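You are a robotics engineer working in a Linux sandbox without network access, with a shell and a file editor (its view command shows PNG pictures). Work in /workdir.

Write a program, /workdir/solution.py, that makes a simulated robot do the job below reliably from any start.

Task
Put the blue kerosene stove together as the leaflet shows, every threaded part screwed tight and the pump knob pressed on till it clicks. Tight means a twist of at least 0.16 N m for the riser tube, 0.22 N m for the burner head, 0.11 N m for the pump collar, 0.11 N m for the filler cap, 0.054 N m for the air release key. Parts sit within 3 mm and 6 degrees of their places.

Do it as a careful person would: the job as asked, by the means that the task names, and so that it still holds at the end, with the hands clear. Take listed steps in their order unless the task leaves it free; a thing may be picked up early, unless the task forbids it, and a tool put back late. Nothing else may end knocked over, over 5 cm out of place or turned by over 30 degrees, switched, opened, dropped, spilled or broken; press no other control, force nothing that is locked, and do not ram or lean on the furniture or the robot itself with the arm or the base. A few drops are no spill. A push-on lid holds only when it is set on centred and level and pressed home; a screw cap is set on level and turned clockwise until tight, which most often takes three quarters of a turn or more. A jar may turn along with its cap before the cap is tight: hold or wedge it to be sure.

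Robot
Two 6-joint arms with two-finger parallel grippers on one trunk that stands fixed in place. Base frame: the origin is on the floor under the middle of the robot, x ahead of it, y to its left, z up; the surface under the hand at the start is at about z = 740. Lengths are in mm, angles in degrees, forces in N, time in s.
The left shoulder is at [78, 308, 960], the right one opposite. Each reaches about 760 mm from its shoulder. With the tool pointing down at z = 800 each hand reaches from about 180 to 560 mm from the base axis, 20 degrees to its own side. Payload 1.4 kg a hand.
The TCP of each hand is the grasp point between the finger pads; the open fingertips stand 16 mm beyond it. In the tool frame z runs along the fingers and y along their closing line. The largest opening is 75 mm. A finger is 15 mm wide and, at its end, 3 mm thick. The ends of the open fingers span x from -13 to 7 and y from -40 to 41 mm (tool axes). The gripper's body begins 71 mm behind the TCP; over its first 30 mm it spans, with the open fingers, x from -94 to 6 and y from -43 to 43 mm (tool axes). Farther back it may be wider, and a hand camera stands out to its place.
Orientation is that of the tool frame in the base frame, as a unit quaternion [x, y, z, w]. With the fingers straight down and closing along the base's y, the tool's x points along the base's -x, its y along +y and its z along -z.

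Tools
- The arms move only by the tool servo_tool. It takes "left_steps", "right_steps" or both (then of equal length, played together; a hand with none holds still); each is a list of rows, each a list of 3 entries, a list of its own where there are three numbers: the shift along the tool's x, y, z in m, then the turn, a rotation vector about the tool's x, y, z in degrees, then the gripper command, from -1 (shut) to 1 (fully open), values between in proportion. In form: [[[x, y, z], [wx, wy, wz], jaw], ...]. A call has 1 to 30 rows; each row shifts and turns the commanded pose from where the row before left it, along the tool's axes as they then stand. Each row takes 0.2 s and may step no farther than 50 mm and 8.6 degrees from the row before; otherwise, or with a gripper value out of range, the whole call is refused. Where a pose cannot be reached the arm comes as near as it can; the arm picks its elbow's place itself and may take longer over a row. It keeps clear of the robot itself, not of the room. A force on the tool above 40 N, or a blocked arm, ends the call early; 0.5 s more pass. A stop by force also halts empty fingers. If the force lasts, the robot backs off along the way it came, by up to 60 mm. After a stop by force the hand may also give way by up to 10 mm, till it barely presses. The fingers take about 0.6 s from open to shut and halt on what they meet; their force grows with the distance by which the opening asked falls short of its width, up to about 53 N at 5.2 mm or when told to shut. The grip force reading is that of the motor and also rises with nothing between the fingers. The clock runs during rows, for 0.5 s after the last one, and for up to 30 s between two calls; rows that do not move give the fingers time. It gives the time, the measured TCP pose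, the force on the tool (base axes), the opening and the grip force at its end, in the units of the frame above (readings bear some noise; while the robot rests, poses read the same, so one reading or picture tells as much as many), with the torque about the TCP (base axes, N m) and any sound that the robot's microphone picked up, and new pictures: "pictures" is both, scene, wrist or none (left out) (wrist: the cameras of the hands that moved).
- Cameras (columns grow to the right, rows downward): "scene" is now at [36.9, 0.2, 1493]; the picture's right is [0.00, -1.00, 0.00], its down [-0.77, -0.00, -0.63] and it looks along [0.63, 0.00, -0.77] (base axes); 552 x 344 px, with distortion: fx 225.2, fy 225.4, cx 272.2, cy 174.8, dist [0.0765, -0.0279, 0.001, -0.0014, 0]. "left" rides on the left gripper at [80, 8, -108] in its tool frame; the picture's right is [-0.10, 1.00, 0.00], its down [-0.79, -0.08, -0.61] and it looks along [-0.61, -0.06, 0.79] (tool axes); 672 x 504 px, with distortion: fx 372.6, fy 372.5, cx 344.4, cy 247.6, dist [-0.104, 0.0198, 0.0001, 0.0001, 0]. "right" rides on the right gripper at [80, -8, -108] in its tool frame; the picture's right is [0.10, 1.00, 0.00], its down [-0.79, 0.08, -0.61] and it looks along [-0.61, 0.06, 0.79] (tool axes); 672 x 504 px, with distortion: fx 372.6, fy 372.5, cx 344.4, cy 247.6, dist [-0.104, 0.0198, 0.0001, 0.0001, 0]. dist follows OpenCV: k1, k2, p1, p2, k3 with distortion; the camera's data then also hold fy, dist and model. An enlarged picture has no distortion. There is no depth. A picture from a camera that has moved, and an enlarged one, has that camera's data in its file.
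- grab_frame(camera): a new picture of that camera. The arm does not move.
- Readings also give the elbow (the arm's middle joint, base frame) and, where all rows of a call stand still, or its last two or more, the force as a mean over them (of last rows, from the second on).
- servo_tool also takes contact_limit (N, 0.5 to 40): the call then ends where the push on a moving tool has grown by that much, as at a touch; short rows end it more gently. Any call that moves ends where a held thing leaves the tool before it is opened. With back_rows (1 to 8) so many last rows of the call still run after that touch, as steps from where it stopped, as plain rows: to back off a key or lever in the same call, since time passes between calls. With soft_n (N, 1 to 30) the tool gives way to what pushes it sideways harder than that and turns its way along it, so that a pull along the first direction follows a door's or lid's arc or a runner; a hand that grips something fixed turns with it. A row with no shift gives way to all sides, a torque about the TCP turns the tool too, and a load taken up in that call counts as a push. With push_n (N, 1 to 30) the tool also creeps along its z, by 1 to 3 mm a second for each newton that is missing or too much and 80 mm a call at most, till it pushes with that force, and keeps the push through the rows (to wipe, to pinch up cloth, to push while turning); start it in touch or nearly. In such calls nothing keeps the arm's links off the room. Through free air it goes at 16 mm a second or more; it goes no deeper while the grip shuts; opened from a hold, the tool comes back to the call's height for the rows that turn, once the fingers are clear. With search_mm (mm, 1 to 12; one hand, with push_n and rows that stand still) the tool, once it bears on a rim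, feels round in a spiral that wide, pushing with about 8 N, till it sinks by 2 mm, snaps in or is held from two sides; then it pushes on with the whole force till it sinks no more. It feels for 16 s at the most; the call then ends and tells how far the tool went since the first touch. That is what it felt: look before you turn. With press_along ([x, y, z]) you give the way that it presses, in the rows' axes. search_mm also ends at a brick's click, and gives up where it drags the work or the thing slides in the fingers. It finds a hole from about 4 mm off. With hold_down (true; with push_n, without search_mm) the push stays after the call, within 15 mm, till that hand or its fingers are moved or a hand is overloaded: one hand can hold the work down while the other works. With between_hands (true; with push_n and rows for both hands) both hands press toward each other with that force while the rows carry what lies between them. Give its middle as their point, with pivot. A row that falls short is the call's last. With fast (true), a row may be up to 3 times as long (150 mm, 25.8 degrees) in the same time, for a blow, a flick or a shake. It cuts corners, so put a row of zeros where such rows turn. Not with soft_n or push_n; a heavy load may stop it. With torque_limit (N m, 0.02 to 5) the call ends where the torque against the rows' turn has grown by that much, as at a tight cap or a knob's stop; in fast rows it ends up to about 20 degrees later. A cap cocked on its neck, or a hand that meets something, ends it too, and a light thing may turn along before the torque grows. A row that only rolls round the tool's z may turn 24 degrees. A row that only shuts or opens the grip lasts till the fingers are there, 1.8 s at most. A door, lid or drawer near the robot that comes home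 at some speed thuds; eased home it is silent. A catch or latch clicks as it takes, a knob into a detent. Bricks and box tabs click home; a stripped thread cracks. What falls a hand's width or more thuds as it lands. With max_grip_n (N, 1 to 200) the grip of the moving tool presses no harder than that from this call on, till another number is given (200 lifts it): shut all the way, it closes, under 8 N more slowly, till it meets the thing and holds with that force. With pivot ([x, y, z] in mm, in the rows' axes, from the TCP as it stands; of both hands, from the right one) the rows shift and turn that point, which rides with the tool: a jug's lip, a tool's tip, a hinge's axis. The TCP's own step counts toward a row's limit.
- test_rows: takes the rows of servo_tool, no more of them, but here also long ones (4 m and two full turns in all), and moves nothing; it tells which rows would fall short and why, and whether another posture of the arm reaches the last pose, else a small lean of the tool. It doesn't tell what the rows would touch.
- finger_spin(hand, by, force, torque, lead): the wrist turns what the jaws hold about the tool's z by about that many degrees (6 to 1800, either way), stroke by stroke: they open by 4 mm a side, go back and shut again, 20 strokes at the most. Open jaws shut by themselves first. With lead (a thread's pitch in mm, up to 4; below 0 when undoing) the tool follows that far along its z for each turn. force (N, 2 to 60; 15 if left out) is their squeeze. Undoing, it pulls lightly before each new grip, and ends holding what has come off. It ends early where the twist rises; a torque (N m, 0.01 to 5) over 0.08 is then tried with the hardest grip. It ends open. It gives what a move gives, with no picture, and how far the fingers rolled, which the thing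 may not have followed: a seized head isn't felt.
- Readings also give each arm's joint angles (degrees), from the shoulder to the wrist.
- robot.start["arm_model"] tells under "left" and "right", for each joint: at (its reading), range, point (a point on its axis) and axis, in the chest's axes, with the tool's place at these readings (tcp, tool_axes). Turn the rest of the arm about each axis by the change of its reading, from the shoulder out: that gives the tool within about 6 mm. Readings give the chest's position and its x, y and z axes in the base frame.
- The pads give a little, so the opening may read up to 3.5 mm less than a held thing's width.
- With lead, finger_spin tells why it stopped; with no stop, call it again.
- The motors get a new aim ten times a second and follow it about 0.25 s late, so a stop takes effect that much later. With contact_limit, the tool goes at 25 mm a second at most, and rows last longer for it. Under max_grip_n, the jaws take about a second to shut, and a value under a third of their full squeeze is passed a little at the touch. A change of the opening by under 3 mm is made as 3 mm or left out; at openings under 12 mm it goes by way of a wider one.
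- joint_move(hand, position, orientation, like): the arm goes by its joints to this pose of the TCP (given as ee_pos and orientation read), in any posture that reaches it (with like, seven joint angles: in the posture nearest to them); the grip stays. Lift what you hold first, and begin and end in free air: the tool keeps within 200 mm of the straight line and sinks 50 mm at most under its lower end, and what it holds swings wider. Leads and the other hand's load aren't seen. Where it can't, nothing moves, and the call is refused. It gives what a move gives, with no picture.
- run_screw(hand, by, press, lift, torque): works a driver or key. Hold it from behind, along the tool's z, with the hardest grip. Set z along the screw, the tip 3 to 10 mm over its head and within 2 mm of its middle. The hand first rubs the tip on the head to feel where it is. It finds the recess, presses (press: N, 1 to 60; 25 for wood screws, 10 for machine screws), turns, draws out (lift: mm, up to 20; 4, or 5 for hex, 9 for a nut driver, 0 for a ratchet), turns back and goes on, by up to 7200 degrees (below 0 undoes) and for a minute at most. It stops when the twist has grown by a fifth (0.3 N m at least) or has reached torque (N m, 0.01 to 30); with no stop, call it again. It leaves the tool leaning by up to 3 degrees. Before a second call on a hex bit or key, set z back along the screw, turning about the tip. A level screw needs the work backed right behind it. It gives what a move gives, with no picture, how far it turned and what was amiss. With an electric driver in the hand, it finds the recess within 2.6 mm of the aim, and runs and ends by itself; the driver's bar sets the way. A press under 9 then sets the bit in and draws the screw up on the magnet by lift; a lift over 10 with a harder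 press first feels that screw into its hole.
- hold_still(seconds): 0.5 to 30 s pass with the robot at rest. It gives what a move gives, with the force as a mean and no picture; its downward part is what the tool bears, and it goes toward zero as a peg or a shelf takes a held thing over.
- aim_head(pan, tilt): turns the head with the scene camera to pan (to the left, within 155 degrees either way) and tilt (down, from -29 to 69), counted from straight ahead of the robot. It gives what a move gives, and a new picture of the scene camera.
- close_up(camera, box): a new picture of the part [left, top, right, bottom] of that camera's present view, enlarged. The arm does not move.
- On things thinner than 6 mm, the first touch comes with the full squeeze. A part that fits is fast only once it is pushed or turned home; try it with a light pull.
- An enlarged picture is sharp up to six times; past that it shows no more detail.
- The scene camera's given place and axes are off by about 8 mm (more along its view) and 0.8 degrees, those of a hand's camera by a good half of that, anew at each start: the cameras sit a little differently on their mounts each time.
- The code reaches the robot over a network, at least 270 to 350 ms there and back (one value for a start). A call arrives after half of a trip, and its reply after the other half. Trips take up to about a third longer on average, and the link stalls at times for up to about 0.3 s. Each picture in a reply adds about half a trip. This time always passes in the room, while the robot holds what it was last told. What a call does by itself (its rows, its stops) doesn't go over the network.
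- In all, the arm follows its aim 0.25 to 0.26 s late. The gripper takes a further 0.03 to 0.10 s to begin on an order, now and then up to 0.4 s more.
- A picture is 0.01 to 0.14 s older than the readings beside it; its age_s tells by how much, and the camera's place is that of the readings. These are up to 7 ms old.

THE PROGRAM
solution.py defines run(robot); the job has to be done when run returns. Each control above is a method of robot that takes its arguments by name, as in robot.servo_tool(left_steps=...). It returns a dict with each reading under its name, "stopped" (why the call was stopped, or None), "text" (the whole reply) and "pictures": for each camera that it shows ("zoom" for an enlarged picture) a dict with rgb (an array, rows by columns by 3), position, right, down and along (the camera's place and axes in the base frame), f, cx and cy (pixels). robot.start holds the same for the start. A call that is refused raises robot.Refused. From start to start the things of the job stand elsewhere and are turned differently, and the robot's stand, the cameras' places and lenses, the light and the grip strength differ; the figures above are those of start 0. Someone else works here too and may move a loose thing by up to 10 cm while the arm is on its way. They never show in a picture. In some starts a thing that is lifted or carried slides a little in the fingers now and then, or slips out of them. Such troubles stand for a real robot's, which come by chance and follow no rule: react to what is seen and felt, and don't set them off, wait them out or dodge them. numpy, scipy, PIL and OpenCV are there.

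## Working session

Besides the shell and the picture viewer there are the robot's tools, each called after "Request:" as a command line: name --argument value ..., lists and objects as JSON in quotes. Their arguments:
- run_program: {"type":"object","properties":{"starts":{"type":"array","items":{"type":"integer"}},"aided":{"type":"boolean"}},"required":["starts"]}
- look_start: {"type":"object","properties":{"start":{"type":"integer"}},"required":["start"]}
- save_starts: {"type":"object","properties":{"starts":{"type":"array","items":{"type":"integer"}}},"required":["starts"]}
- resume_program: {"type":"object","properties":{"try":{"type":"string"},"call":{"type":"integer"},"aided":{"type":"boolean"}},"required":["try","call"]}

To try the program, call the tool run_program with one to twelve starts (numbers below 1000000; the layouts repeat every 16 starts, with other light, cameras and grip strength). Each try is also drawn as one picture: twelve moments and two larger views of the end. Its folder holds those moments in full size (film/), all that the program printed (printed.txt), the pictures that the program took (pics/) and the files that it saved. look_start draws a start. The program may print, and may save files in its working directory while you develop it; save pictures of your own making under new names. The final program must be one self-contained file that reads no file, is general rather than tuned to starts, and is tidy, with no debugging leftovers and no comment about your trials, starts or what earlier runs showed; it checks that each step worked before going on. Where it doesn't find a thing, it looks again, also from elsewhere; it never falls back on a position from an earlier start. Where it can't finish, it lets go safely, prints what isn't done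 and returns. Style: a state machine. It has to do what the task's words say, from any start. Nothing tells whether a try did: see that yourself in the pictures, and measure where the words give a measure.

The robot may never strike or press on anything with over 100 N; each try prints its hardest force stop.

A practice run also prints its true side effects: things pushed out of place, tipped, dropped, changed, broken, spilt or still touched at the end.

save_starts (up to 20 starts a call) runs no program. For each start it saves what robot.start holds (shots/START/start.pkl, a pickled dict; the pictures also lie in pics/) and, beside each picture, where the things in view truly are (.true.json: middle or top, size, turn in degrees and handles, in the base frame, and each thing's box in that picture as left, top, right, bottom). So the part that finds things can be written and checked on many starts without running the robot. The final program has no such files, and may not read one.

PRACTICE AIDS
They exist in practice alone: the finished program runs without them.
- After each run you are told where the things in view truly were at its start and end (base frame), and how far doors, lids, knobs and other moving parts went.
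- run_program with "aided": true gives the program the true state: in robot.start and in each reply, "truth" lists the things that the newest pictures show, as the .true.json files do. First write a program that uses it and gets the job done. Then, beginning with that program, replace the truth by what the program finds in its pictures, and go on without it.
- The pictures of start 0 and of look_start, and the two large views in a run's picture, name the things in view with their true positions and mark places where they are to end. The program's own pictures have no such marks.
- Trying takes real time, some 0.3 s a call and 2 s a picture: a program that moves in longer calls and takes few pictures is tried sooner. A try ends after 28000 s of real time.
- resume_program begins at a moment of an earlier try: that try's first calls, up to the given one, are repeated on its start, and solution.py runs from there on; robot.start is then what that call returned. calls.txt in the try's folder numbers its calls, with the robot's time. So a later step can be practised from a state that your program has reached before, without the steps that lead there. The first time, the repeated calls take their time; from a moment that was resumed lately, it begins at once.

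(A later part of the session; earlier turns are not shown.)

```bash
cd /workdir; cat src/k_fitting.py; cat xp3.py; cat build.py
```

```text
from j_skills import *


# ---------------------------------------------------------------------------
# Fitting a held part to the stove
# ---------------------------------------------------------------------------

SEARCH_PATTERN = 1.3 * np.array([(0, 0), (0, 1), (0, -1), (0.9, 0.5), (-0.9, -0.5), (-0.9, 0.5), (0.9, -0.5),
                                 (0, 2), (0, -2), (1.7, 0), (-1.7, 0), (0, 0)])
SIGHT_BIAS = 1.1
RUN_UP = 2.5
LEAD_IN, THREAD_PITCH, THREAD_LENGTH = 4.0, 1.0, 3.5
SPARE_TURNS = 1100
# Twists at the wrist (N m): the most that a free part and the arm's friction take in long and in short strokes,
# and what proves a part tight at once.
STROKE_TWIST, STEP_TWIST, SURE_TWIST = 0.5, 0.4, 0.72
COLLAR_DEPTH, ROD_PLAY = 12.0, 9.0
ROLL_STIFFNESS = STIFFNESS[5] / 1000


class Fitting:
    """The work of one hand on one part at its seat; goal is where the part has to go, as last measured.

    A part is set down tipped and a little short of its mate, so that its low edge dips in; a shove then takes it
    to where that edge catches, and there it is stood upright.
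    """

    def __init__(self, grasp, seat, engaged=None, turned=0.0):
        self.hand, self.part, self.width, self.seat = grasp.hand, grasp.thing, grasp.width, seat
        self.bench, self.name = self.hand.bench, seat.kind.name
        self.grip = self.taken = self.part.local
        goals = seatings(self.hand, self.part, seat, self.grip, self.width)
        if not goals:
            raise Trouble(f'the seat of the {self.name} is out of reach')
        self.goal = goals[len(goals) // 2 if seat.threaded else 0]
        step = seat.kind.period or 15
        span = min(15 * (len(goals) - 1), 210) // step * step
        first = -15 * (len(goals) // 2 - (len(goals) - 1 - span // 15) // 2)
        if engaged is not None:
            first += wrap(yaw_of(engaged) - yaw_of(self.goal))
            self.goal = flat_pose(engaged[:3, 3], yaw_of(engaged))
        self.sweep, self.lag, self.tight = (first, first + span), 0 * UP, False
        self.turned, self.reached = turned, 0.0
        self.push = 1.5 if self.part.kind.height > 80 else 2.5
        self.choose_tip()

    def choose_tip(self):
        """Settle which edge of the part is the low one, and by how much it is tipped."""
        hand, seat = self.hand, self.seat
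        inward = heading(hand.base - self.goal[:3, 3])
        if seat.kind is LEG:
            inward -= wrap(inward - yaw_of(self.goal) - 45, 90)
        posts, outline = self.bench.posts([self.part]), hand.outline(self.width)
        for self.tip, side in ((seat.tip, 0), (seat.tip, 180), (0.6 * seat.tip, 0), (0.6 * seat.tip, 180), (0, 0)):
            self.low = toward(inward + side)
            tools = [self.tool(seat.entry + height, tip=self.tip) for height in (-4, 0, HOVER)]
            if all(hand.reaches(tool, 1) for tool in tools) and hand.gap(tools[1], outline, posts) > 4:
                break
        self.way = self.low if seat.peg else -self.low
        DEV.say('tip', self.tip, side, self.low, hand.joints_for(tools[1]), self.sweep)  # dev

    def tool(self, height, turned=0.0, aside=0 * UP, tip=0.0):
        """The tool's pose with the part at a height above its seat."""
        frame = shifted(self.goal @ flat_pose(height * UP, -turned), aside)
        return nudged(frame, np.r_[0, 0, 0, tip * np.cross(UP, self.low)]) @ inverse(self.grip)

    @property
    def foot(self):
        return apply(self.hand.frame, self.grip[:3, 3])

    @property
    def offset(self):
        """Where the part's foot is, counted from its seat."""
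        return self.foot - self.goal[:3, 3]

    @property
    def astray(self):
        return norm(self.offset[:2]) > 6.5

    @property
    def angle(self):
        """How far the hand has turned clockwise from the goal."""
        middle = sum(self.sweep) / 2
        return middle + wrap(yaw_of(self.goal) - yaw_of(self.hand.frame @ self.grip) - middle)

    @property
    def twist(self):
        return (self.hand.order - self.hand.joints)[5] * ROLL_STIFFNESS

    def note(self, word):  # dev
        DEV.say(word, self.offset, lean_of(self.hand.frame @ self.grip), self.hand.width, DEV.truth(self.name, self.seat.local[:2, 3]))  # dev

    def hover_pose(self, height, tip):
        """Pegs wait beside their holes, against whose darkness their ends would not show."""
        across = unit(np.cross(UP, self.tool(height)[:3, 0]))
        places = [self.tool(height + HOVER, aside=side * 20 * self.seat.peg * across, tip=tip) for side in (1, -1, 0)]
        outline, posts = self.hand.outline(self.width, self.part.kind, self.grip), self.bench.posts([self.part])
        return next((tool for tool in places if self.hand.reaches(tool) and self.hand.gap(tool, outline, posts) > 9),
                    places[-1])

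    def rising(self, height):
        """The tool's pose straight above where it is, with the part no lower than height."""
        return shifted(self.hand.frame, max(height - self.offset[2], 0) * UP)

    def measure(self):
        """Find the part and the tank in the same pictures."""
        hand, tank = self.hand, self.bench.tank
        check_hold(hand, self.width)
        wide, near = hand.look(), hand.look(self.part.place + 5 * UP, 1.8 if self.part.kind.reach > 45 else 2.2)
        if not hand.inspect([wide, near], self.taken):
            raise Trouble(f'the {self.name} does not show in the fingers')
        self.grip, yaw = self.part.local, yaw_of(self.goal) - yaw_of(tank.frame)
        seat = hand.locate_tank([wide, near]) @ flat_pose(self.seat.local[:3, 3], yaw)
        self.goal = shifted(seat, SIGHT_BIAS * unit((self.foot - apply(hand.frame @ inverse(wide.tool), wide.eye)) * (1, 1, 0)))
        self.note('measured')  # dev

    def lift_for(self, joints, height):
        """The shoulder's turn that lifts the part by height."""
        return math.degrees(height / -joint_twists(self.hand.base, joints, self.foot)[0][1, 2])

    def poise(self, height, aside, tip):
        """Aim the part from above, so that the shoulder alone can set it down; returns the joints for that."""
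        hand, target = self.hand, self.goal[:3, 3] + aside + height * UP
        joints, lifted = hand.joints_for(self.tool(height, 0, aside, tip)), self.rising(height + 10)
        above = joints - SHOULDER_ONLY * self.lift_for(joints, 10)
        hand.follow(hand.line(lifted, 6) + hand.line(hand.tool_for(above), 8, 3, lifted)[:-1] + [above])
        for tolerance in (0.12, 0.17, 0.22, 0.3):
            above = hand.fine_joints(self.grip[:3, 3], target)
            above[1] = above[1] - self.lift_for(above, 9) if self.offset[2] < height + 4.5 else hand.joints[1]
            hand.point_wrist(above)
            joints = hand.fine_joints(self.grip[:3, 3], target)
            DEV.say('  wrist', (joints - hand.joints)[3:5], self.offset[2] - height)  # dev
            if norm((joints - hand.joints) * WRIST_ONLY) < tolerance and self.offset[2] > height + 2:
                break
        return joints

    def shove(self, play):
        """Urge the part along its way, harder and harder; False if it slides on instead of catching.

        A mate that has play goes along for that far.
        """
        hand, start = self.hand, self.offset
        rest = hand.order - hand.way * hand.friction * WRIST_ONLY
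        for force in self.push * vec(0.4, 0.8, 1.25, 1.8, 2.3, 2.8):
            hand.urge(rest, force * self.way, 0.2 * self.push * np.cross(UP, self.way))
            moved = self.offset - start
            DEV.say('  shove', force, moved @ self.way, moved @ np.cross(UP, self.way), moved[2], DEV.truth(self.name, self.seat.local[:2, 3]))  # dev
            if moved @ self.way > RUN_UP + 8 + play:
                return False
            if moved[2] < -2 or not play and force > 1.5 * self.push and moved @ self.way > 2.2:
                break
        return True

    def lower(self, height, force):
        self.hand.press(self.hand.line(self.tool(height), 3.5, 2), force)
        self.note(f' lower {height:.0f} {force}')  # dev

    def try_entry(self, height, aside, tip):
        """One try at getting the part into its mate; True if it has gone in."""
        self.hand.land(self.poise(height, aside - RUN_UP * bool(tip) * self.way, tip), self.push)
        self.note(' landed')  # dev
        landed, play = self.offset[2], ROD_PLAY * (height > self.seat.entry)
        if landed > height - (5.5 if tip else 2.5) and not (tip and self.shove(play)):
            return False
        if self.seat.threaded and height == self.seat.entry:
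            depth, inside = LEAD_IN + 2, max(landed - 2.2, height - 3.3)
        else:
            depth, inside = min(height, 10), height - 0.55 * min(height, 10)
        self.lower(height - depth, self.push)
        DEV.hook('verdict', self, self.offset[2] < inside and not self.astray)  # dev
        return self.offset[2] < inside and not self.astray and (self.seat.kind is not KNOB or self.press_home())

    def enter(self, height, tip):
        """Find the way in at the height where the part meets its mate."""
        for count, (along, across) in enumerate(SEARCH_PATTERN):
            if count % 4 == 3:
                self.hand.go(self.rising(height + 12), step=6)
                self.hand.go(self.hover_pose(height + 12 * (height > self.seat.entry), tip), step=10)
                self.measure()
            check_hold(self.hand, self.width)
            DEV.say('try', count)  # dev
            if self.try_entry(height, along * self.way + across * np.cross(UP, self.way), tip):
                self.goal = shifted(self.goal, self.offset * (1, 1, 0))
                return
        self.hand.go(self.rising(self.seat.clear + HOVER), step=8)
        raise Trouble(f'the {self.name} does not go in')

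    def sink(self, end, force):
        """Lower the part along its mate; stops where it no longer follows."""
        start = self.offset[2]
        for height in np.linspace(start, end, int(max(start - end, 0) / 14) + 2)[1:]:
            self.lower(height, force)
            if self.offset[2] > height + 3:
                self.hand.stir(0.5 * self.push)
                self.note(' stirred')  # dev
            if self.offset[2] > height + 6:
                break

    def slide_down(self, end, enough, force):
        self.sink(end, force)
        if self.offset[2] > enough or self.astray:
            self.hand.go(self.rising(self.seat.clear + HOVER), step=8)
            raise Trouble(f'the {self.name} does not slide down')

    def insert(self):
        """Bring the part from the air into its mate: to its seat, or to the start of its thread."""
        seat = self.seat
        self.hand.travel(self.hover_pose(seat.clear, self.tip))
        self.measure()
        DEV.hook('trials', self)  # dev
        if seat.kind is COLLAR:
            self.enter(seat.clear - COLLAR_DEPTH, self.tip)
            self.slide_down(seat.entry + 12, seat.entry + 18, 0)
            self.measure()
        self.enter(seat.entry, self.tip)
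        if not seat.threaded and seat.kind is not KNOB:
            self.slide_down(0, seat.drop, 1.5)

    def press_home(self):
        """Press down, harder and harder, till the part snaps in."""
        hand = self.hand
        joints, rest, hand.sounds = hand.joints, hand.order, ''
        for force in range(6, 43, 6):
            going = hand.send(hand.rows([rest + hand.load_for(joints, (less - force) * UP) for less in (4.5, 3, 1.5, 0)]))
            self.note(f' press {force:.0f} {hand.reply[hand.side + "_wrist_force"]}')  # dev
            snapped = 'snap' in hand.sounds or 'click' in hand.sounds
            if DEV.option('press_on', self, False) and going: continue  # dev
            if snapped or not going or norm(self.offset[:2]) > 7 + 0.2 * force:
                break
        hand.send(hand.rows(np.linspace(hand.order, hand.joints + hand.sag, 6)[1:]))
        self.note(' eased')  # dev
        return snapped

    def arc(self, height, start, end, lag=0 * UP):
        """Joints for a turn about the part, slowing down at its end so that the arm does not swing past."""
        steps = np.r_[0, np.ones(int(abs(end - start) / 21)), 0.6, 0.3, 0.1]
        angles = start + (end - start) * np.cumsum(steps) / steps.sum()
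        return [self.hand.joints_for(self.tool(height, angle) @ pose(-lag)) for angle in angles]

    def regrip_rows(self, height):
        """Rows that open the hand, take it back as far as its sweep and the part's flats allow, and shut it."""
        hand, step = self.hand, self.part.kind.period or 1
        self.reached -= max((self.reached - self.sweep[0] + 1) // step, 0) * step
        back = hand.orders(self.arc(height, self.angle, self.reached, self.lag)[1:])
        rows = hand.rows([hand.joints + hand.sag]) + hand.rows([hand.order], min(2 * self.part.kind.radius + 16, OPEN))
        return rows + hand.rows(back + back[-1:], fast=True) + hand.rows([hand.order], 0)

    def check_grip(self):
        if self.hand.width < max(self.width - 4.5, 2):
            raise Trouble(f'the fingers have lost the {self.name}')

    def stroke(self, height, most):
        """Turn the part on with a light grip, a new one if the sweep is used up; True if it went freely."""
        hand, again = self.hand, self.reached > self.sweep[1] - 20
        rows = self.regrip_rows(height) if again else []
        start, self.reached = self.reached, min(self.sweep[1], self.reached + most)
        forth = self.arc(height, start, self.reached)
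        orders = [order + hand.load_for(order, -UP) for order in hand.orders(forth[1:], forth[0])]
        going = hand.send(rows + hand.rows(orders, fast=True), fast=True, max_grip_n=self.seat.squeeze)
        self.reached = self.reached if going else self.angle
        self.turned += max(self.reached - start, 10)
        self.note(f' stroke {self.turned:.0f} h {height:.1f} tw {self.twist:.2f} lag {self.lag.round(1)}')  # dev
        self.check_grip()
        free = going and self.twist < STROKE_TWIST and hand.width < self.width + 1.2
        if free and again:
            miss = twist_between(np.eye(4), inverse(self.tool(height, self.reached)) @ hand.frame)[:3]
            self.lag = np.clip(self.lag + 0.6 * miss * (1, 0, 1), -5, 5)
        return free

    def stands_twist(self, height):
        """Turn the part on in short steps with the hardest grip; True once it stands far more twist than it needs."""
        hand, resisted = self.hand, 0
        hand.send(self.regrip_rows(height), fast=True, max_grip_n=200)
        self.check_grip()
        for count in range(30):
            start, late = self.angle, self.turned - self.seat.turns
            goal = self.tool(height, start + (7 if late < 80 else 14))
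            going = hand.send(hand.rows(hand.orders([hand.joints_for(goal)]) * 2))
            self.reached, self.turned = self.angle, self.turned + max(self.angle - start, 3)
            self.note(f' twist {self.twist:.2f} at {self.turned:.0f}')  # dev
            resisted = resisted + 1 if self.twist > STEP_TWIST else 0
            if not going or self.twist > SURE_TWIST or resisted >= (2 if late > 25 else 4):
                return True
            if not resisted and (self.reached > self.sweep[1] - 14 or count and late < -40):
                break
        return False

    def screw(self):
        """Turn the part down its thread, in long strokes till it is nearly home and then in short ones.

        The key's wing forces the fingers apart once it is tight; they must not slide past its corners.
        """
        def sunk():
            return min(self.turned / 360 * THREAD_PITCH, THREAD_LENGTH)
        top, free = self.offset[2] + sunk(), not self.turned
        self.hand_over()
        while not self.tight:
            left = self.seat.turns - 10 - self.turned
            if left < -SPARE_TURNS:
                raise Trouble(f'the {self.name} does not get tight')
            if self.seat.kind is KEY:
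                self.stroke(top - sunk(), 62)
                self.tight = self.hand.width > self.width + 1.2
            elif free and left > 15:
                free = self.stroke(top - sunk(), left)
            else:
                self.tight, free = self.stands_twist(top - sunk()), True

    def hand_over(self):
        """From now on the part counts as a piece of the stove."""
        if self.part.carrier is self.hand:
            yaw = yaw_of(self.hand.frame @ self.grip) - yaw_of(self.bench.tank.frame)
            self.part.local, self.part.carrier = flat_pose(self.seat.local[:3, 3], yaw), self.bench.tank

    def release(self):
        hand, part = self.hand, self.part
        DEV.hook('wreck', self)  # dev
        self.hand_over()
        if self.seat.threaded:
            part.local = flat_pose(part.local[:3, 3], yaw_of(hand.frame @ self.grip) - yaw_of(self.bench.tank.frame))
        hand.let_go(max(self.width, 2 * part.kind.radius * bool(self.seat.threaded)) + 14)
        withdraw(hand, 45)
        hand.send(hand.rows([hand.order] * 2, OPEN), max_grip_n=200)


def seen_on_stove(hand, part):
    """The part's pose in the tank's frame as the hand's camera shows it, or None."""
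    bench, kind = hand.bench, part.kind
    wide, near = hand.look(), hand.look(apply(part.frame, kind.middle), 1.5 if kind.reach > 45 else 2.2)
    tank = bench.sight_tank([wide, near])
    if not tank:
        return None
    drift = tank.frame @ inverse(bench.tank.frame)
    others = wide.gripper + [(shapes, drift @ frame) for shapes, frame in bench.bodies([part])]
    fits = []
    yaws = {RISER: (20, -20), KEY: (30, -30, 60, -60, 90)}.get(kind, ())
    lean = 0.7 if kind is LEG else 2
    for height, yaw in [(0, 0)] + [(0, yaw) for yaw in yaws] + [(8, 0)]:
        guess = tank.frame @ part.local @ flat_pose(height * UP, yaw)
        fits.append(fit_body([wide, near], kind.shapes, guess, [1, 1, 3, lean, lean, 12], 6, TABLE, others))
        DEV.say('SITS', kind.name, twist_between(part.local, inverse(tank.frame) @ fits[-1].frame), fits[-1].support, fits[-1].count, DEV.truth(kind.name, part.local[:2, 3]))  # dev
        if fits[-1].support > 0.75:
            break
    fit = max(fits, key=lambda fit: fit.support + 0.1 * (fit is fits[0]))
    return inverse(tank.frame) @ fit.frame if fit.support > 0.55 else None
import traceback, devlog, os
GROUPS=[SEATS[:5],SEATS[5:9],SEATS[9:11],SEATS[11:]]
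def verdict(f,v):
    t=DEV.truth(f.name,f.seat.local[:2,3])
    ok=t!='-' and norm(t[1]-f.seat.local[:2,3])<2.5 and t[2]<f.seat.local[2,3]+f.seat.entry-1.2
    DEV.say(' VERDICT',f.name,bool(v),'truly',bool(ok))
def run(robot):
    devlog.Log.limit=2500 if 'mock' not in os.getcwd() else 4000; robot=DEV.begin(robot); job=Job(robot)
    DEV.hooks.update(verdict=verdict)
    for _ in range(4):
        try:
            try: job.run()
            except Exception: DEV.say(traceback.format_exc())
            job.finish()
        except devlog.Cut: DEV.say('CUT'); break
        except Exception: DEV.say(traceback.format_exc())
        if not job.seats or job.stage not in (job.fetch,job.check): break
        bad=next(g for g in GROUPS if job.seat in g); DEV.say('SKIP',job.seat.kind.name)
        job.seats=[s for s in job.seats if s not in bad]; job.setbacks=job.relays=0; job.stage=job.fetch
"python3 build.py [final] : src/*.py -> solution.py"
import sys,glob,re
final='final' in sys.argv
out=[] if final else ["import sys; sys.path.insert(0,'/workdir')\n"]
for f in sorted(glob.glob('/workdir/src/*.py')):
    L=[l for l in open(f) if not re.match(r'from [a-z]_\w+ import \*',l) and not(final and l.rstrip().endswith('# dev'))]
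    out.append(''.join(L).strip('\n')+'\n\n\n')
if len(sys.argv)>1 and not final: out.append(open(sys.argv[1]).read())
s=re.sub(r'\n{4,}','\n\n\n',''.join(out)).rstrip()+'\n'
s=re.sub(r'\n\n\n(    def |    @)',r'\n\n\1',s)
open('/workdir/solution.py','w').write(s); compile(s,'solution.py','exec'); print(s.count('\n'),'lines')
```

```bash
cd /workdir; cat devtap.py devlog.py xp2.py; cat mock.py
```

```text
"development taps; every use in src ends with '# dev'"
import os, numpy as np
np.set_printoptions(precision=1,suppress=True,linewidth=200)
def fmt(a):
    if isinstance(a,np.ndarray): return '['+' '.join(fmt(x) for x in a)+']'
    if isinstance(a,(float,np.floating)): return (f'{a:.2f}' if abs(a)<1 else f'{a:.1f}').replace('0.','.',1 if abs(a)<1 else 0)
    if isinstance(a,(list,tuple)): return '('+' '.join(fmt(x) for x in a)+')'
    return str(a)
class Dev:
    robot=None; f=None; start=0
    def begin(s,robot):
        from devlog import Log
        s.robot=Log(robot); s.robot.say=s.say; s.f=open('dev.txt','w'); s.start=int(os.getcwd().split('start')[-1].split('_')[0]); return s.robot
    def say(s,*a):
        if s.f: s.f.write(f"{s.robot.last.get('time_s',0):.0f}s c{s.robot.calls} p{s.robot._n} "+' '.join(fmt(x) for x in a)+'\n'); s.f.flush()
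        else: print(*(fmt(x) for x in a))
    hooks={}
    def hook(s,name,*a):
        if name in s.hooks: s.hooks[name](*a)
    def option(s,name,f,v): return s.hooks[name](f,v) if name in s.hooks else v
    def view(s,v,bench,hand=None):
        if s.robot: s.robot.note('view',frame=v.frame,tool=hand and v.tool,width=hand and hand.width,side=hand and hand.side,things=[(t.kind.name,t.frame) for t in bench.things])
    def truth(s,name,near=None):
        "true (x, y, foot z, top z, yaw, tilt) in the true tank's frame"
        T={}
        for t in s.robot.last.get('truth',()): T.setdefault(t['name'],[]).append(t)
        s.tank=T.get('stove tank',[getattr(s,'tank',None)])[0]
        L=T.get({'leg':'stove leg','tank':'stove tank'}.get(name,name))
        if not L or not s.tank: return '-'
        a=np.radians(s.tank['yaw']); R=np.array([[np.cos(a),np.sin(a)],[-np.sin(a),np.cos(a)]])
        if name=='tank': return 'T',np.array(s.tank['centre'][:2])-68.3*R[0],s.tank['yaw'],s.tank['tilt']
        L=[('T',R@(np.array(t['centre'][:2])-s.tank['centre'][:2])+[68.3,0],t['foot_top_z'][0]-740,t['foot_top_z'][1]-740,(t['yaw']-s.tank['yaw']+180)%360-180,t['tilt']) for t in L]
        return L if near is None else min(L,key=lambda t:np.linalg.norm(t[1]-near))
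DEV=Dev()
import pickle, os, cv2, time
import re
KNOWN=re.compile(r'(text|time_s|(left|right)(_ee_pos|_orientation|_wrist_|_grip_|_joint angles|_elbow|_mean force| joints allow)|chest |head pan|truth|arm_model|pictures|real|taken|stops so far|[0-9.]+ times;)')
class Cut(BaseException): pass
class Log:
    say=None; limit=1200
    """wraps robot; appends (name,args,reply without rgb) to log.pkl; own copies of the pictures in p/"""
    def __init__(s,robot):
        s._r=robot; s.start=robot.start; s.Refused=robot.Refused; s._f=open('log.pkl','ab'); s._n=0; s.calls=0; s.last=dict(robot.start)
        os.makedirs('p',exist_ok=True); s._rec('start',{},robot.start)
    def _rec(s,name,k,r):
        d={a:b for a,b in r.items() if a!='pictures'}; d['pictures']={}
        for c,p in (r.get('pictures') or {}).items():
            s._n+=1; p['n']=s._n
            p['file']=os.path.abspath(f'p/{s._n:03d}_{k.get("camera",c)[0]}{"z" if c=="zoom" else ""}.png')
            cv2.imwrite(p['file'],p['rgb'][:,:,::-1],[cv2.IMWRITE_PNG_COMPRESSION,1])
            d['pictures'][c]={a:b for a,b in p.items() if a!='rgb'}
        d['call']=s.calls
        pickle.dump((name,k,d),s._f); s._f.flush()
    def note(s,tag,**k):
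        pickle.dump(('note:'+tag,k,{'call':s.calls}),s._f); s._f.flush()
    def __getattr__(s,name):
        f=getattr(s._r,name)
        def g(**k):
            s.calls+=1
            if s.last.get('time_s',0)>s.limit or s.calls>1500: raise Cut()
            t=time.time(); r=f(**k); r['real']=time.time()-t; s._rec(name,k,r); s.last.update({a:b for a,b in r.items() if a in('time_s','truth')})
            odd={a:b for a,b in r.items() if not KNOWN.match(a) and b is not None}
            if odd and s.say: s.say('REPLY',name,odd)
            return r
        return g
def rundir(run):
    import glob
    return glob.glob(f'/workdir/runs/{int(run):03d}_*')[0]
def load(run):
    import glob, json
    d=rundir(run); out=[]
    with open(d+'/log.pkl','rb') as f:
        while True:
            try: e=pickle.load(f)
            except EOFError: break
            for c,p in e[2].get('pictures',{}).items():
                if 'file' not in p:
                    for j in glob.glob(f'{d}/pics/*_{c}.json'):
                        m=json.load(open(j))
                        if m['position']==list(p['position']) and m['cx']==p['cx'] and m['cy']==p['cy']: p['file']=j[:-4]+'png'
            out.append(e)
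    return out
def rgb(p):
    if 'rgb' not in p: p['rgb']=cv2.imread(p['file'])[:,:,::-1].copy()
    return p
import traceback, devlog, os
PLAN={ # start: (groups, wreck kinds)
 320:('B',''),324:('BF',''),330:('B','riser'),
 322:('LF',''),328:('LF','key'),323:('LP',''),
 327:('FP','filler'),329:('FP','key'),321:('FP','key'),
 331:('P','collar'),325:('FP',''),333:('LP',''),
 0:('BL','riser'),4:('F','key'),3:('F','key')}
SUB=dict(B=SEATS[:5],L=SEATS[5:9],F=SEATS[9:11],P=SEATS[11:])
def wreck(f):
    hand=f.hand
    if not f.seat.threaded or not any(w in f.name for w in PLAN[DEV.start][1].split()): return
    if f.seat.kind is KEY:
        t=DEV.truth(KEY.name,NECK[:2]); hand.let_go(40)
        at=wrap(yaw_of(f.goal)-yaw_of(f.bench.tank.frame)-t[4]-f.sweep[0]-80,180)+f.sweep[0]+80 if t!='-' else 0
        hand.follow([hand.joints_for(f.tool(f.offset[2],a)) for a in np.linspace(f.angle,at,10)[1:]],fast=True)
    hand.shut(max_grip_n=200); r0=hand.joints[5]; T=.1
    for n in range(14):
        o=hand.order.copy(); o[5]=hand.joints[5]+hand.sag[5]+hand.friction[5]+T/.1745+.3
        hand.send(hand.rows([o,o])); tw=(hand.order-hand.joints-hand.sag-hand.friction)[5]*.1745
        DEV.say(f' WRECK {tw:.2f} rolled {hand.joints[5]-r0:.1f} w {hand.width}',DEV.truth(f.name,f.seat.local[:2,3])[2:],DEV.truth('tank')[2:3])
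        if tw>1.2 or 'crack' in hand.sounds: break
        T=max(tw,0)*1.25+.1
def verdict(f,v):
    t=DEV.truth(f.name,f.seat.local[:2,3])
    ok=t!='-' and norm(t[1]-f.seat.local[:2,3])<2.5 and t[2]<f.seat.local[2,3]+f.seat.entry-1.2
    DEV.say(' VERDICT',f.name,bool(v),'truly',bool(ok))
def run(robot):
    global MOST_SETBACKS,SEARCH_PATTERN
    devlog.Log.limit=850 if 'mock' not in os.getcwd() else 2400; robot=DEV.begin(robot); job=Job(robot)
    DEV.hooks.update(wreck=wreck,verdict=verdict,press_on=lambda f,v:DEV.start in (327,331))
    MOST_SETBACKS=2; SEARCH_PATTERN=SEARCH_PATTERN[:7]; groups=[SUB[g] for g in PLAN[DEV.start][0]]
    job.seats=[s for g in groups for s in g]
    for _ in range(4):
        try:
            try: job.run()
            except Exception: DEV.say(traceback.format_exc())
            job.finish()
        except devlog.Cut: DEV.say('CUT'); break
        except Exception: DEV.say(traceback.format_exc())
        if not job.seats or job.stage not in (job.fetch,job.check): break
        bad=next(g for g in groups if job.seat in g); DEV.say('SKIP',job.seat.kind.name)
        job.seats=[s for s in job.seats if s not in bad]; job.setbacks=0; job.stage=job.fetch
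"kinematic stand-in for the robot with drawn pictures, to catch slips of the pen before a real run"
import sys,os,pickle,json,glob,runpy,time; sys.path[:0]=['/workdir','/workdir/src']
from l_job import *
class Refused(Exception): pass
COL=np.array([(40,45,55),(110,84,60),(45,75,125),(125,98,42),(130,128,120),(150,150,150),(40,38,36),(170,50,42),(50,50,48),(12,12,12),(70,50,40)],np.float32)
class Mock:
    Refused=Refused
    def __init__(s,n):
        s.start=pickle.load(open(f'/workdir/shots/{n%16}/start.pkl','rb')); s.t=0; s.pics=0; tr={}
        for f in glob.glob(f'/workdir/shots/{n%16}/pics/*.true.json'): tr.update({t['name']:t for t in json.load(open(f))['things']})
        t=tr['stove tank']; s.tank=Thing(TANK,standing([*(vec(*t['centre'])-68.3*toward(t['yaw']))[:2],t['yaw']]))
        t=tr['stove leg rack']; rk=flat_pose(vec(*t['centre'][:2],740)-12.4*toward(t['yaw']+90),t['yaw'])
        s.things=[s.tank,Thing(RACK,rk),Thing(PLUNGER,rk@RACK_PLUNGER)]+[Thing(LEG,rk@l) for l in RACK_LEGS]
        for k in LOOSE_KINDS:
            t=tr.get(k.name,dict(centre=(450,-420),yaw=0)); s.things.append(Thing(k,flat_pose((*t['centre'][:2],740),t['yaw'])))
        s.r={k:v for k,v in s.start.items() if k!='pictures'}; s.T={h:read_pose(s.start,h) for h in SIDES}
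        s.mount={h:inverse(s.T[h])@View(s.start['pictures'][h]).told for h in SIDES}; s.held={h:None for h in SIDES}; s.head=(0,50.7); s.spin=0
    def step(s,h,jaw):
        T=s.T[h]; w=37.5*(jaw+1)
        if s.held[h] and w>s.held[h][2]:
            t=s.held[h][0]; s.held[h]=None
            if t.place[2]<743: t.set(standing([*t.place[:2],yaw_of(t.frame)]))
            for seat in SEATS:
                F=s.tank.frame@seat.local
                if seat.kind is t.kind and norm(F[:3,3]-t.place)<14: t.set(flat_pose(F[:3,3],yaw_of(t.frame)))
        if not s.held[h] and w<1:
            P=apply(T,(0,0,8)); c=[(norm(apply(t.frame,f[:3,3])-P),t,wd) for t in s.things for f,wd in t.kind.holds]
            c+=[(norm(apply(s.tank.frame,p)-P),s.tank,w_) for p,w_ in ((SOCKETS[1][:3,3]-12*UP,17.5),(BARREL-7*UP,23))]
            d,t,wd=min(c,key=lambda x:x[0])
            if d<(30 if t is s.tank else 9): s.held[h]=(t,inverse(T)@t.frame,wd)
        if s.held[h]:
            t,g,w=s.held[h]; w-=1.5
            if t is not s.tank or h=='left': t.set(T@g)
        s.r[h+'_grip_width']=w
    def servo_tool(s,fast=False,**k):
        n=0; s.r.pop('heard',None); s.grip=k.get('max_grip_n',getattr(s,'grip',200)); s.cam=getattr(s,'cam',False)
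        for h,sg in SIDES.items():
            if len(k.get(h+'_steps',[]))>30: raise Refused('long')
            for sh,w,j in k.get(h+'_steps',[]):
                m=3 if fast else 1
                if norm(sh)>.05*m or norm(w)>8.6*m or abs(j)>1: raise Refused(str((sh,w,j)))
                s.C=getattr(s,'C',dict(s.T)); s.C[h]=s.C[h]@pose(np.array(sh)*1000,turn(w)); n=len(k[h+'_steps'])
                B=vec(59.9,300*sg-.1,960.1); q=joints_for(B,s.T[h],True); o=joints_for(B,s.C[h],True)-vec(0,0,-.5,.3,0,0)
                if s.held[h] and s.held[h][0] is s.tank: q=o
                else: q=np.clip(q,o-USUAL_FRICTION,o+USUAL_FRICTION)
                t=s.held[h] and s.held[h][0]
                if t and t is not s.tank and j==-1:
                    seat=min((x for x in SEATS if x.kind is t.kind),key=lambda x:norm((s.tank.frame@x.local)[:3,3]-t.place)); F=s.tank.frame@seat.local
                    if norm((F[:3,3]-t.place)[:2])<15:
                        foot=apply(tool_at(B,q),s.held[h][1][:3,3]); floor=F[2,3]+(seat.entry-4.2 if seat.threaded else 0)
                        if t.kind is KNOB and foot[2]<floor-20: s.r['heard']='click'
                        if foot[2]<floor: q=joints_for(B,shifted(tool_at(B,q),(floor-foot[2])*UP),True)
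                        d=(F[:3,3]-foot)*(1,1,0)
                        if foot[2]<F[2,3]+(37 if t.kind is COLLAR else seat.entry)-1 and norm(d)>2.5: q=joints_for(B,shifted(tool_at(B,q),d-2.5*unit(d)),True)
                        t.spin=getattr(t,'spin',0)+max(q[5]-joints_for(B,s.T[h],True)[5],0)
                        if t.spin>(700 if t.kind is RISER else seat.turns) and seat.threaded: q[5]=min(q[5],max(joints_for(B,s.T[h],True)[5],o[5]-(3.5 if s.grip<100 else 6))); s.cam=t.kind is KEY
                s.T[h]=tool_at(B,q); s.step(h,j)
                if s.cam and j==-1: s.r[h+'_grip_width']=9
                if j>-1: s.cam=False
            q=joints_for(vec(59.9,300*sg-.1,960.1),s.T[h],True)*[-sg,1,1,1,sg,-sg]+[0,0,0,0,90,0]
            s.r[h+'_joint angles']=list(np.insert(q,2,0)); s.r[h+'_ee_pos']=list(s.T[h][:3,3]); s.r[h+'_orientation']=list(Rotation.from_matrix(s.T[h][:3,:3]).as_quat())
        s.t+=.85+.2*n; assert s.t<2500; s.r['time_s']=round(s.t,1); s.r["left_wrist_force"]=s.r["right_wrist_force"]=[0,0,0]; s.r["stopped"]=None; s.r['text']=''; return dict(s.r)
    def finger_spin(s,**k): return s.servo_tool()
    def test_rows(s,**k): return {"text":"","pictures":{}}
    def joint_move(s,hand,position,orientation,like=None):
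        s.C=getattr(s,'C',dict(s.T)); s.C[hand]=s.T[hand]=pose(position,Rotation.from_quat(orientation).as_matrix()); return s.servo_tool()
    def picture(s,camera,box=None):
        s.t+=.5; s.pics+=1; p=dict(s.start['pictures'][camera])
        F=s.T[camera]@s.mount[camera] if camera in SIDES else pose(p['position'],turn([0,0,s.head[0]])@turn([0,s.head[1],0])@np.array([[0,0,1],[-1,0,0],[0,-1,0]]))
        p.update(position=F[:3,3],right=F[:3,0],down=F[:3,1],along=F[:3,2]); H,W=p['rgb'].shape[:2]
        if box:
            m=W/(box[2]-box[0]); p.update(f=p['f']*m,fy=p['f']*m,cx=(p['cx']-box[0])*m,cy=(p['cy']-box[1])*m,dist=[0]*5)
        v=View(p); rays=v.rays(np.stack(np.meshgrid(np.arange(W),np.arange(H)),-1))
        d,m=cast([(t.kind.shapes,t.frame) for t in s.things]+([(gripper_shapes(s.r[camera+'_grip_width']),s.T[camera])] if camera in SIDES else []),v.eye,rays,TABLE)
        P=(rays*np.minimum(d,3000)[:,None]).reshape(H,W,3); n=unit(np.cross(np.gradient(P,axis=0),np.gradient(P,axis=1)))
        p['rgb']=np.clip(COL[m].reshape(H,W,3)*(0.8+0.3*n@unit(vec(-.3,.4,1)))[...,None],0,255).astype(np.uint8); return p
    def aim_head(s,pan,tilt): s.head=pan,tilt; return dict(s.r,pictures={'scene':s.picture('scene')})
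    def grab_frame(s,camera): return {'pictures':{camera:s.picture(camera)}}
    def close_up(s,camera,box): return {'pictures':{'zoom':s.picture(camera,box)}}
for n in map(int,sys.argv[1:]):
    d=f'/workdir/runs/mock_start{n}'; os.system(f'rm -rf {d}'); os.makedirs(d); os.chdir(d); m=Mock(n); t=time.process_time()
    runpy.run_path('/workdir/solution.py')['run'](m); sys.stdout=sys.__stdout__; print(n,'sim',round(m.t),'pics',m.pics,'cpu',round(time.process_time()-t))
```

```bash
cd /workdir; cat ins.sh shv.py ih2.py inh.py why.py leg3.py tl.py ed.py; nproc; free -g
```

```text
#!/bin/bash
# ins.sh start t0 t1 [regex]
awk -v a=$2 -v b=$3 '{t=$1+0; if(t>=a&&t<=b) print}' /workdir/runs/${RUN:-022}_start$1/dev.txt | grep "${4:-landed\|shove\|lower\|stirred\|measured\|SETBACK\|in hand\|shut\|REPLY\|tip \|SITS}" | sed 's/ c[0-9]* / /; s/  */ /g; s/\.0 / /g; s/ \.00/ 0/g; s/-\.00/0/g' | cut -c1-${W:-130}
import glob,sys,re,collections
out=collections.defaultdict(list)
for d in sorted(glob.glob('runs/'+sys.argv[1])):
    name=None; cur=None
    for l in open(d+'/dev.txt'):
        m=re.match(r'(\d+)s c(\d+) p(\d+) (.*)',l)
        if not m: continue
        s=m[4].strip()
        if s.startswith('====='): name=s[6:]
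        elif s.startswith('landed'):
            v=re.search(r'\[(.*?)\]',s)[1].split(); cur=[f"{d[-3:]} {m[1]:>4} L{float(v[2]):.1f}"]; out[name].append(cur)
        elif s.startswith('shove') and cur:
            w=s.split(); cur.append(f"{float(w[2]):.1f}/{float(w[4]):.1f}")
        elif s.startswith('VERDICT') and cur: cur.append('=> '+s.split()[-3][0]+s.split()[-1][0])
for k in sys.argv[2:]:
    for n,L in out.items():
        if k in n:
            print('##',n)
            for c in L: print(' '.join(c).replace('-0.','-.').replace(' 0.',' .'))
"in-hand pictures with the noted pose (green) and the wide fit: python3 ih2.py run:zoompic ..."
import sys; from dv2 import *
ims=[]
for a in sys.argv[1:]:
  d,ps=a.split(':')
  for n in map(int,ps.split(',')):
    V=noted(d,[n-1,n]); w,v=V[n-1],V[n]; T=v.note['tool']; part=min((t for t in v.things if t.kind.holds),key=lambda t:min(norm(apply(t.frame,h[:3,3])-T[:3,3]) for h,_ in t.kind.holds))
    oth=v.gripper+[(t.kind.shapes,t.frame) for t in v.things if t is not part]; ax=block_diag(T[:3,:3],T[:3,:3])
    raw=v.rgb.copy()
    for sp,re in ((None,0),((2,.7,2,.6,.8,1.5),6),((5,1,5,1,7,2),14)):
        f=fit_body([w,v],part.kind.shapes,part.frame,ax@np.diag(vec(*(sp or (.01,)*6))**2)@ax.T,re or 1,TABLE,oth,apply(T,PINCH))
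        print(d[-3:],n,part.kind.name,twist_between(inverse(T)@part.frame,inverse(T)@f.frame),round(f.support,2),f.count)
        E=Edges(v,part.kind.shapes,f.frame,oth,TABLE,4,9)
        if sp is None: c=(E.pixels.min(0)+E.pixels.max(0))/2; r=np.ptp(E.pixels,axis=0).max()/2+24; s=240/r
        im=draw(v,[E] if sp else [],s)
        ims.append(cv2.getRectSubPix(im,(480,480),tuple(c*s)))
mont(ims,'/workdir/v/a.png',3,1)
import glob,sys,re,collections,numpy as np
out=collections.defaultdict(list)
for d in sorted(glob.glob('runs/'+sys.argv[1])):
    name=None; fresh=False; cur=None
    for l in open(d+'/dev.txt'):
        m=re.match(r'(\d+)s c(\d+) p(\d+) (.*)',l)
        if not m: continue
        s=m[4].strip()
        if s.startswith('====='): name=s[6:]
        elif s.startswith('shut'): fresh=True; cur=None
        elif s.startswith('in hand') and fresh:
            v=[float(x) for x in re.search(r'\[(.*?)\]',s)[1].split()]; sup=float(s.split()[-2])
            if cur is None: cur=[d[-3:],m[3],v,sup,1,None]; out[name].append(cur)
            else: cur[4]+=1
        elif s.startswith('landed') and fresh and cur:
            cur[5]=float(re.search(r'\[(.*?)\]',s)[1].split()[2]); fresh=False
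for n,L in out.items():
    print('##',n,' | '.join(f"{c[0]}:{c[1]} {c[2][0]:.1f},{c[2][2]:.1f},{c[2][4]:.0f} s{c[3]*100:.0f}{'*' if c[4]>1 else ''} L{c[5]}" for c in L))
import sys; from dv2 import *
import tp
from l_job import SEATS
DEV.say=lambda *a:None
def rebuild(d,pic):
    b,L,R=tp.world(int(d.split('start')[1])%16); last=None
    for n,k,r in loadd(d):
        for p in r.get('pictures',{}).values(): last=p['n']
        if n=='note:view':
            th=k['things']
            if last>=pic: break
    b.parts={}; b.legs=[]
    for name,f in th:
        if name=='tank': b.tank=Tank(b.belief,f)
        elif name=='rack': b.rack=Thing(RACK,f)
        else:
            t=Thing(KINDS[name],f)
            if name in('leg','pump plunger') and norm(f[:3,3]-b.rack.place)<100: t.set(f,b.rack)
            elif f[2,3]>745: t.set(f,b.tank)
            if name=='leg': b.legs.append(t)
            else: b.parts[t.kind]=t
    return b,L,R
if __name__=='__main__':
    b,L,R=rebuild(sys.argv[1],int(sys.argv[2]))
    print('tank',b.tank.place,yaw_of(b.tank.frame),'rack',b.rack.place,yaw_of(b.rack.frame),[(k.name[-6:],t.place[:2].round()) for k,t in b.parts.items()])
    for leg in b.legs:
        print(leg.place.round(),[(g.pitch,round(yaw_of(g.local)),round(L.joints_for(g.tool)[5])) for g in grasps(L,leg)])
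    for s in SEATS[5:8]:
        for hold,w in LEG.holds:
            out=[]
            for p in PITCHES:
                g=Grasp(L,b.legs[0],hold,w,p); o=placings(L,b.tank.frame@s.local,s.yaws,inverse(g.local),w,(4,s.entry-3),[b.legs[0]])
                out.append(f'{p}:{o[0][2]:.0f}/{o[0][1]:.0f}'+('' if seatings(L,b.legs[0],s,inverse(g.local),w) else 'x') if o else '')
            print(round(yaw_of(s.local)),round(yaw_of(g.local)),' '.join(out))
from tp import *
import sys
from l_job import SEATS
DEV.say=lambda *a:None
for n in map(int,sys.argv[1:]):
    b,L,Rr=world(n); hands=(L,Rr)
    h,way=haul_plan(b,L,Rr)
    for p in way: b.forget(p)
    for name,order,rev in (('201',(5,6,7),1),):
      res=[]
      for d in ((0,0,0),(-12,-6,-3),(8,8,3),(-12,8,4),(3,-8,0)):
        b.tank=Tank(b.belief,shifted(h.at(1),vec(*d[:2],0))@flat_pose((0,0,0),d[2]))
        for s in SEATS[:5]:
            if s.kind in b.parts: b.parts[s.kind].local,b.parts[s.kind].carrier=s.local,b.tank
        b.legs=[Thing(LEG,l,b.rack) for l in RACK_LEGS]; out=''
        for seat in (SEATS[i] for i in order):
            g=next(filter(None,(grasp_for_seat(hands,l,seat) for l in b.legs[::rev] if l.carrier is b.rack)),None)
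            if not g: out+=' FAIL'; continue
            goal=seatings(g.hand,g.thing,seat,inverse(g.local),g.width)[0]
            gap=g.hand.gap(shifted(goal,4*UP)@g.local,g.hand.outline(g.width+10),b.posts([g.thing]))
            out+=f' {g.hand.side[0]}{g.pitch}{"x" if g.width>10 else ""}:{gap:.0f}'
            g.thing.set(b.tank.frame@seat.local,b.tank)
        res.append(out)
      print(n,name,'|'.join(res),flush=True)
import sys,glob,re
for d in sorted(glob.glob('/workdir/runs/'+sys.argv[1])):
    out=[]; tries=0; lastp=None
    for l in open(d+'/dev.txt'):
        m=re.match(r'(\d+)s c(\d+) p(\d+) (.*)',l)
        if not m: out.append('!'+l.strip()[:60]); continue
        t,s=m[1],m[4]
        if s.startswith('====='):
            n=s[6:].split()[0 if s[6:].split()[0] in('riser','inner','outer','filler') else -1]
            if n!=lastp: out.append(f'\n  {t} {n}' if 0 else f'| {t} {n}')
            lastp=n if n!='leg' else None
        elif s.startswith('try'): out.append('t')
        elif s.startswith('SETBACK'): 
            x='['+re.sub(r"SETBACK Trouble\('|'\)|the |fingers ",'',s)[:34]+']'
            out.append(f'{t}{x}' if not(out and out[-1].endswith(x)) else '"'+x[:0]); 
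        elif s.startswith('put'): out.append('put:'+s.split()[1][:5]+s.split()[2][:3])
        elif s.startswith('tank ['): out.append(f'{t}tank'+re.search(r'\[.*?\]',s)[0].replace(' 740.0',''))
        elif s.startswith(('SKIP','CUT')): out.append(s[:12])
        elif "'heard'" in s: out.append('<'+re.search(r"'heard': '([^']*)",s)[1][:14]+'>')
        elif 'stopped in row' in s: out.append('STOP')
    print(d[-3:],' '.join(out).replace('t t','tt').replace('t t','tt'),t,'\n')
import re,sys
def sub(f,a,b,n=1):
    p='/workdir/src/'+f; s=open(p).read()
    assert s.count(a)>=1,(f,a[:60])
    assert n==0 or s.count(a)==n,(f,a[:60],s.count(a))
    open(p,'w').write(s.replace(a,b))
def cut(f,start,end,new=''):
    "replace from start up to (not including) end"
    p='/workdir/src/'+f; s=open(p).read(); i=s.index(start); j=s.index(end,i+1) if end else len(s)
    open(p,'w').write(s[:i]+new+s[j:])
2
               total        used        free      shared  buff/cache   available
Mem:               3           0           3           0           0           3
Swap:              0           0           0
```

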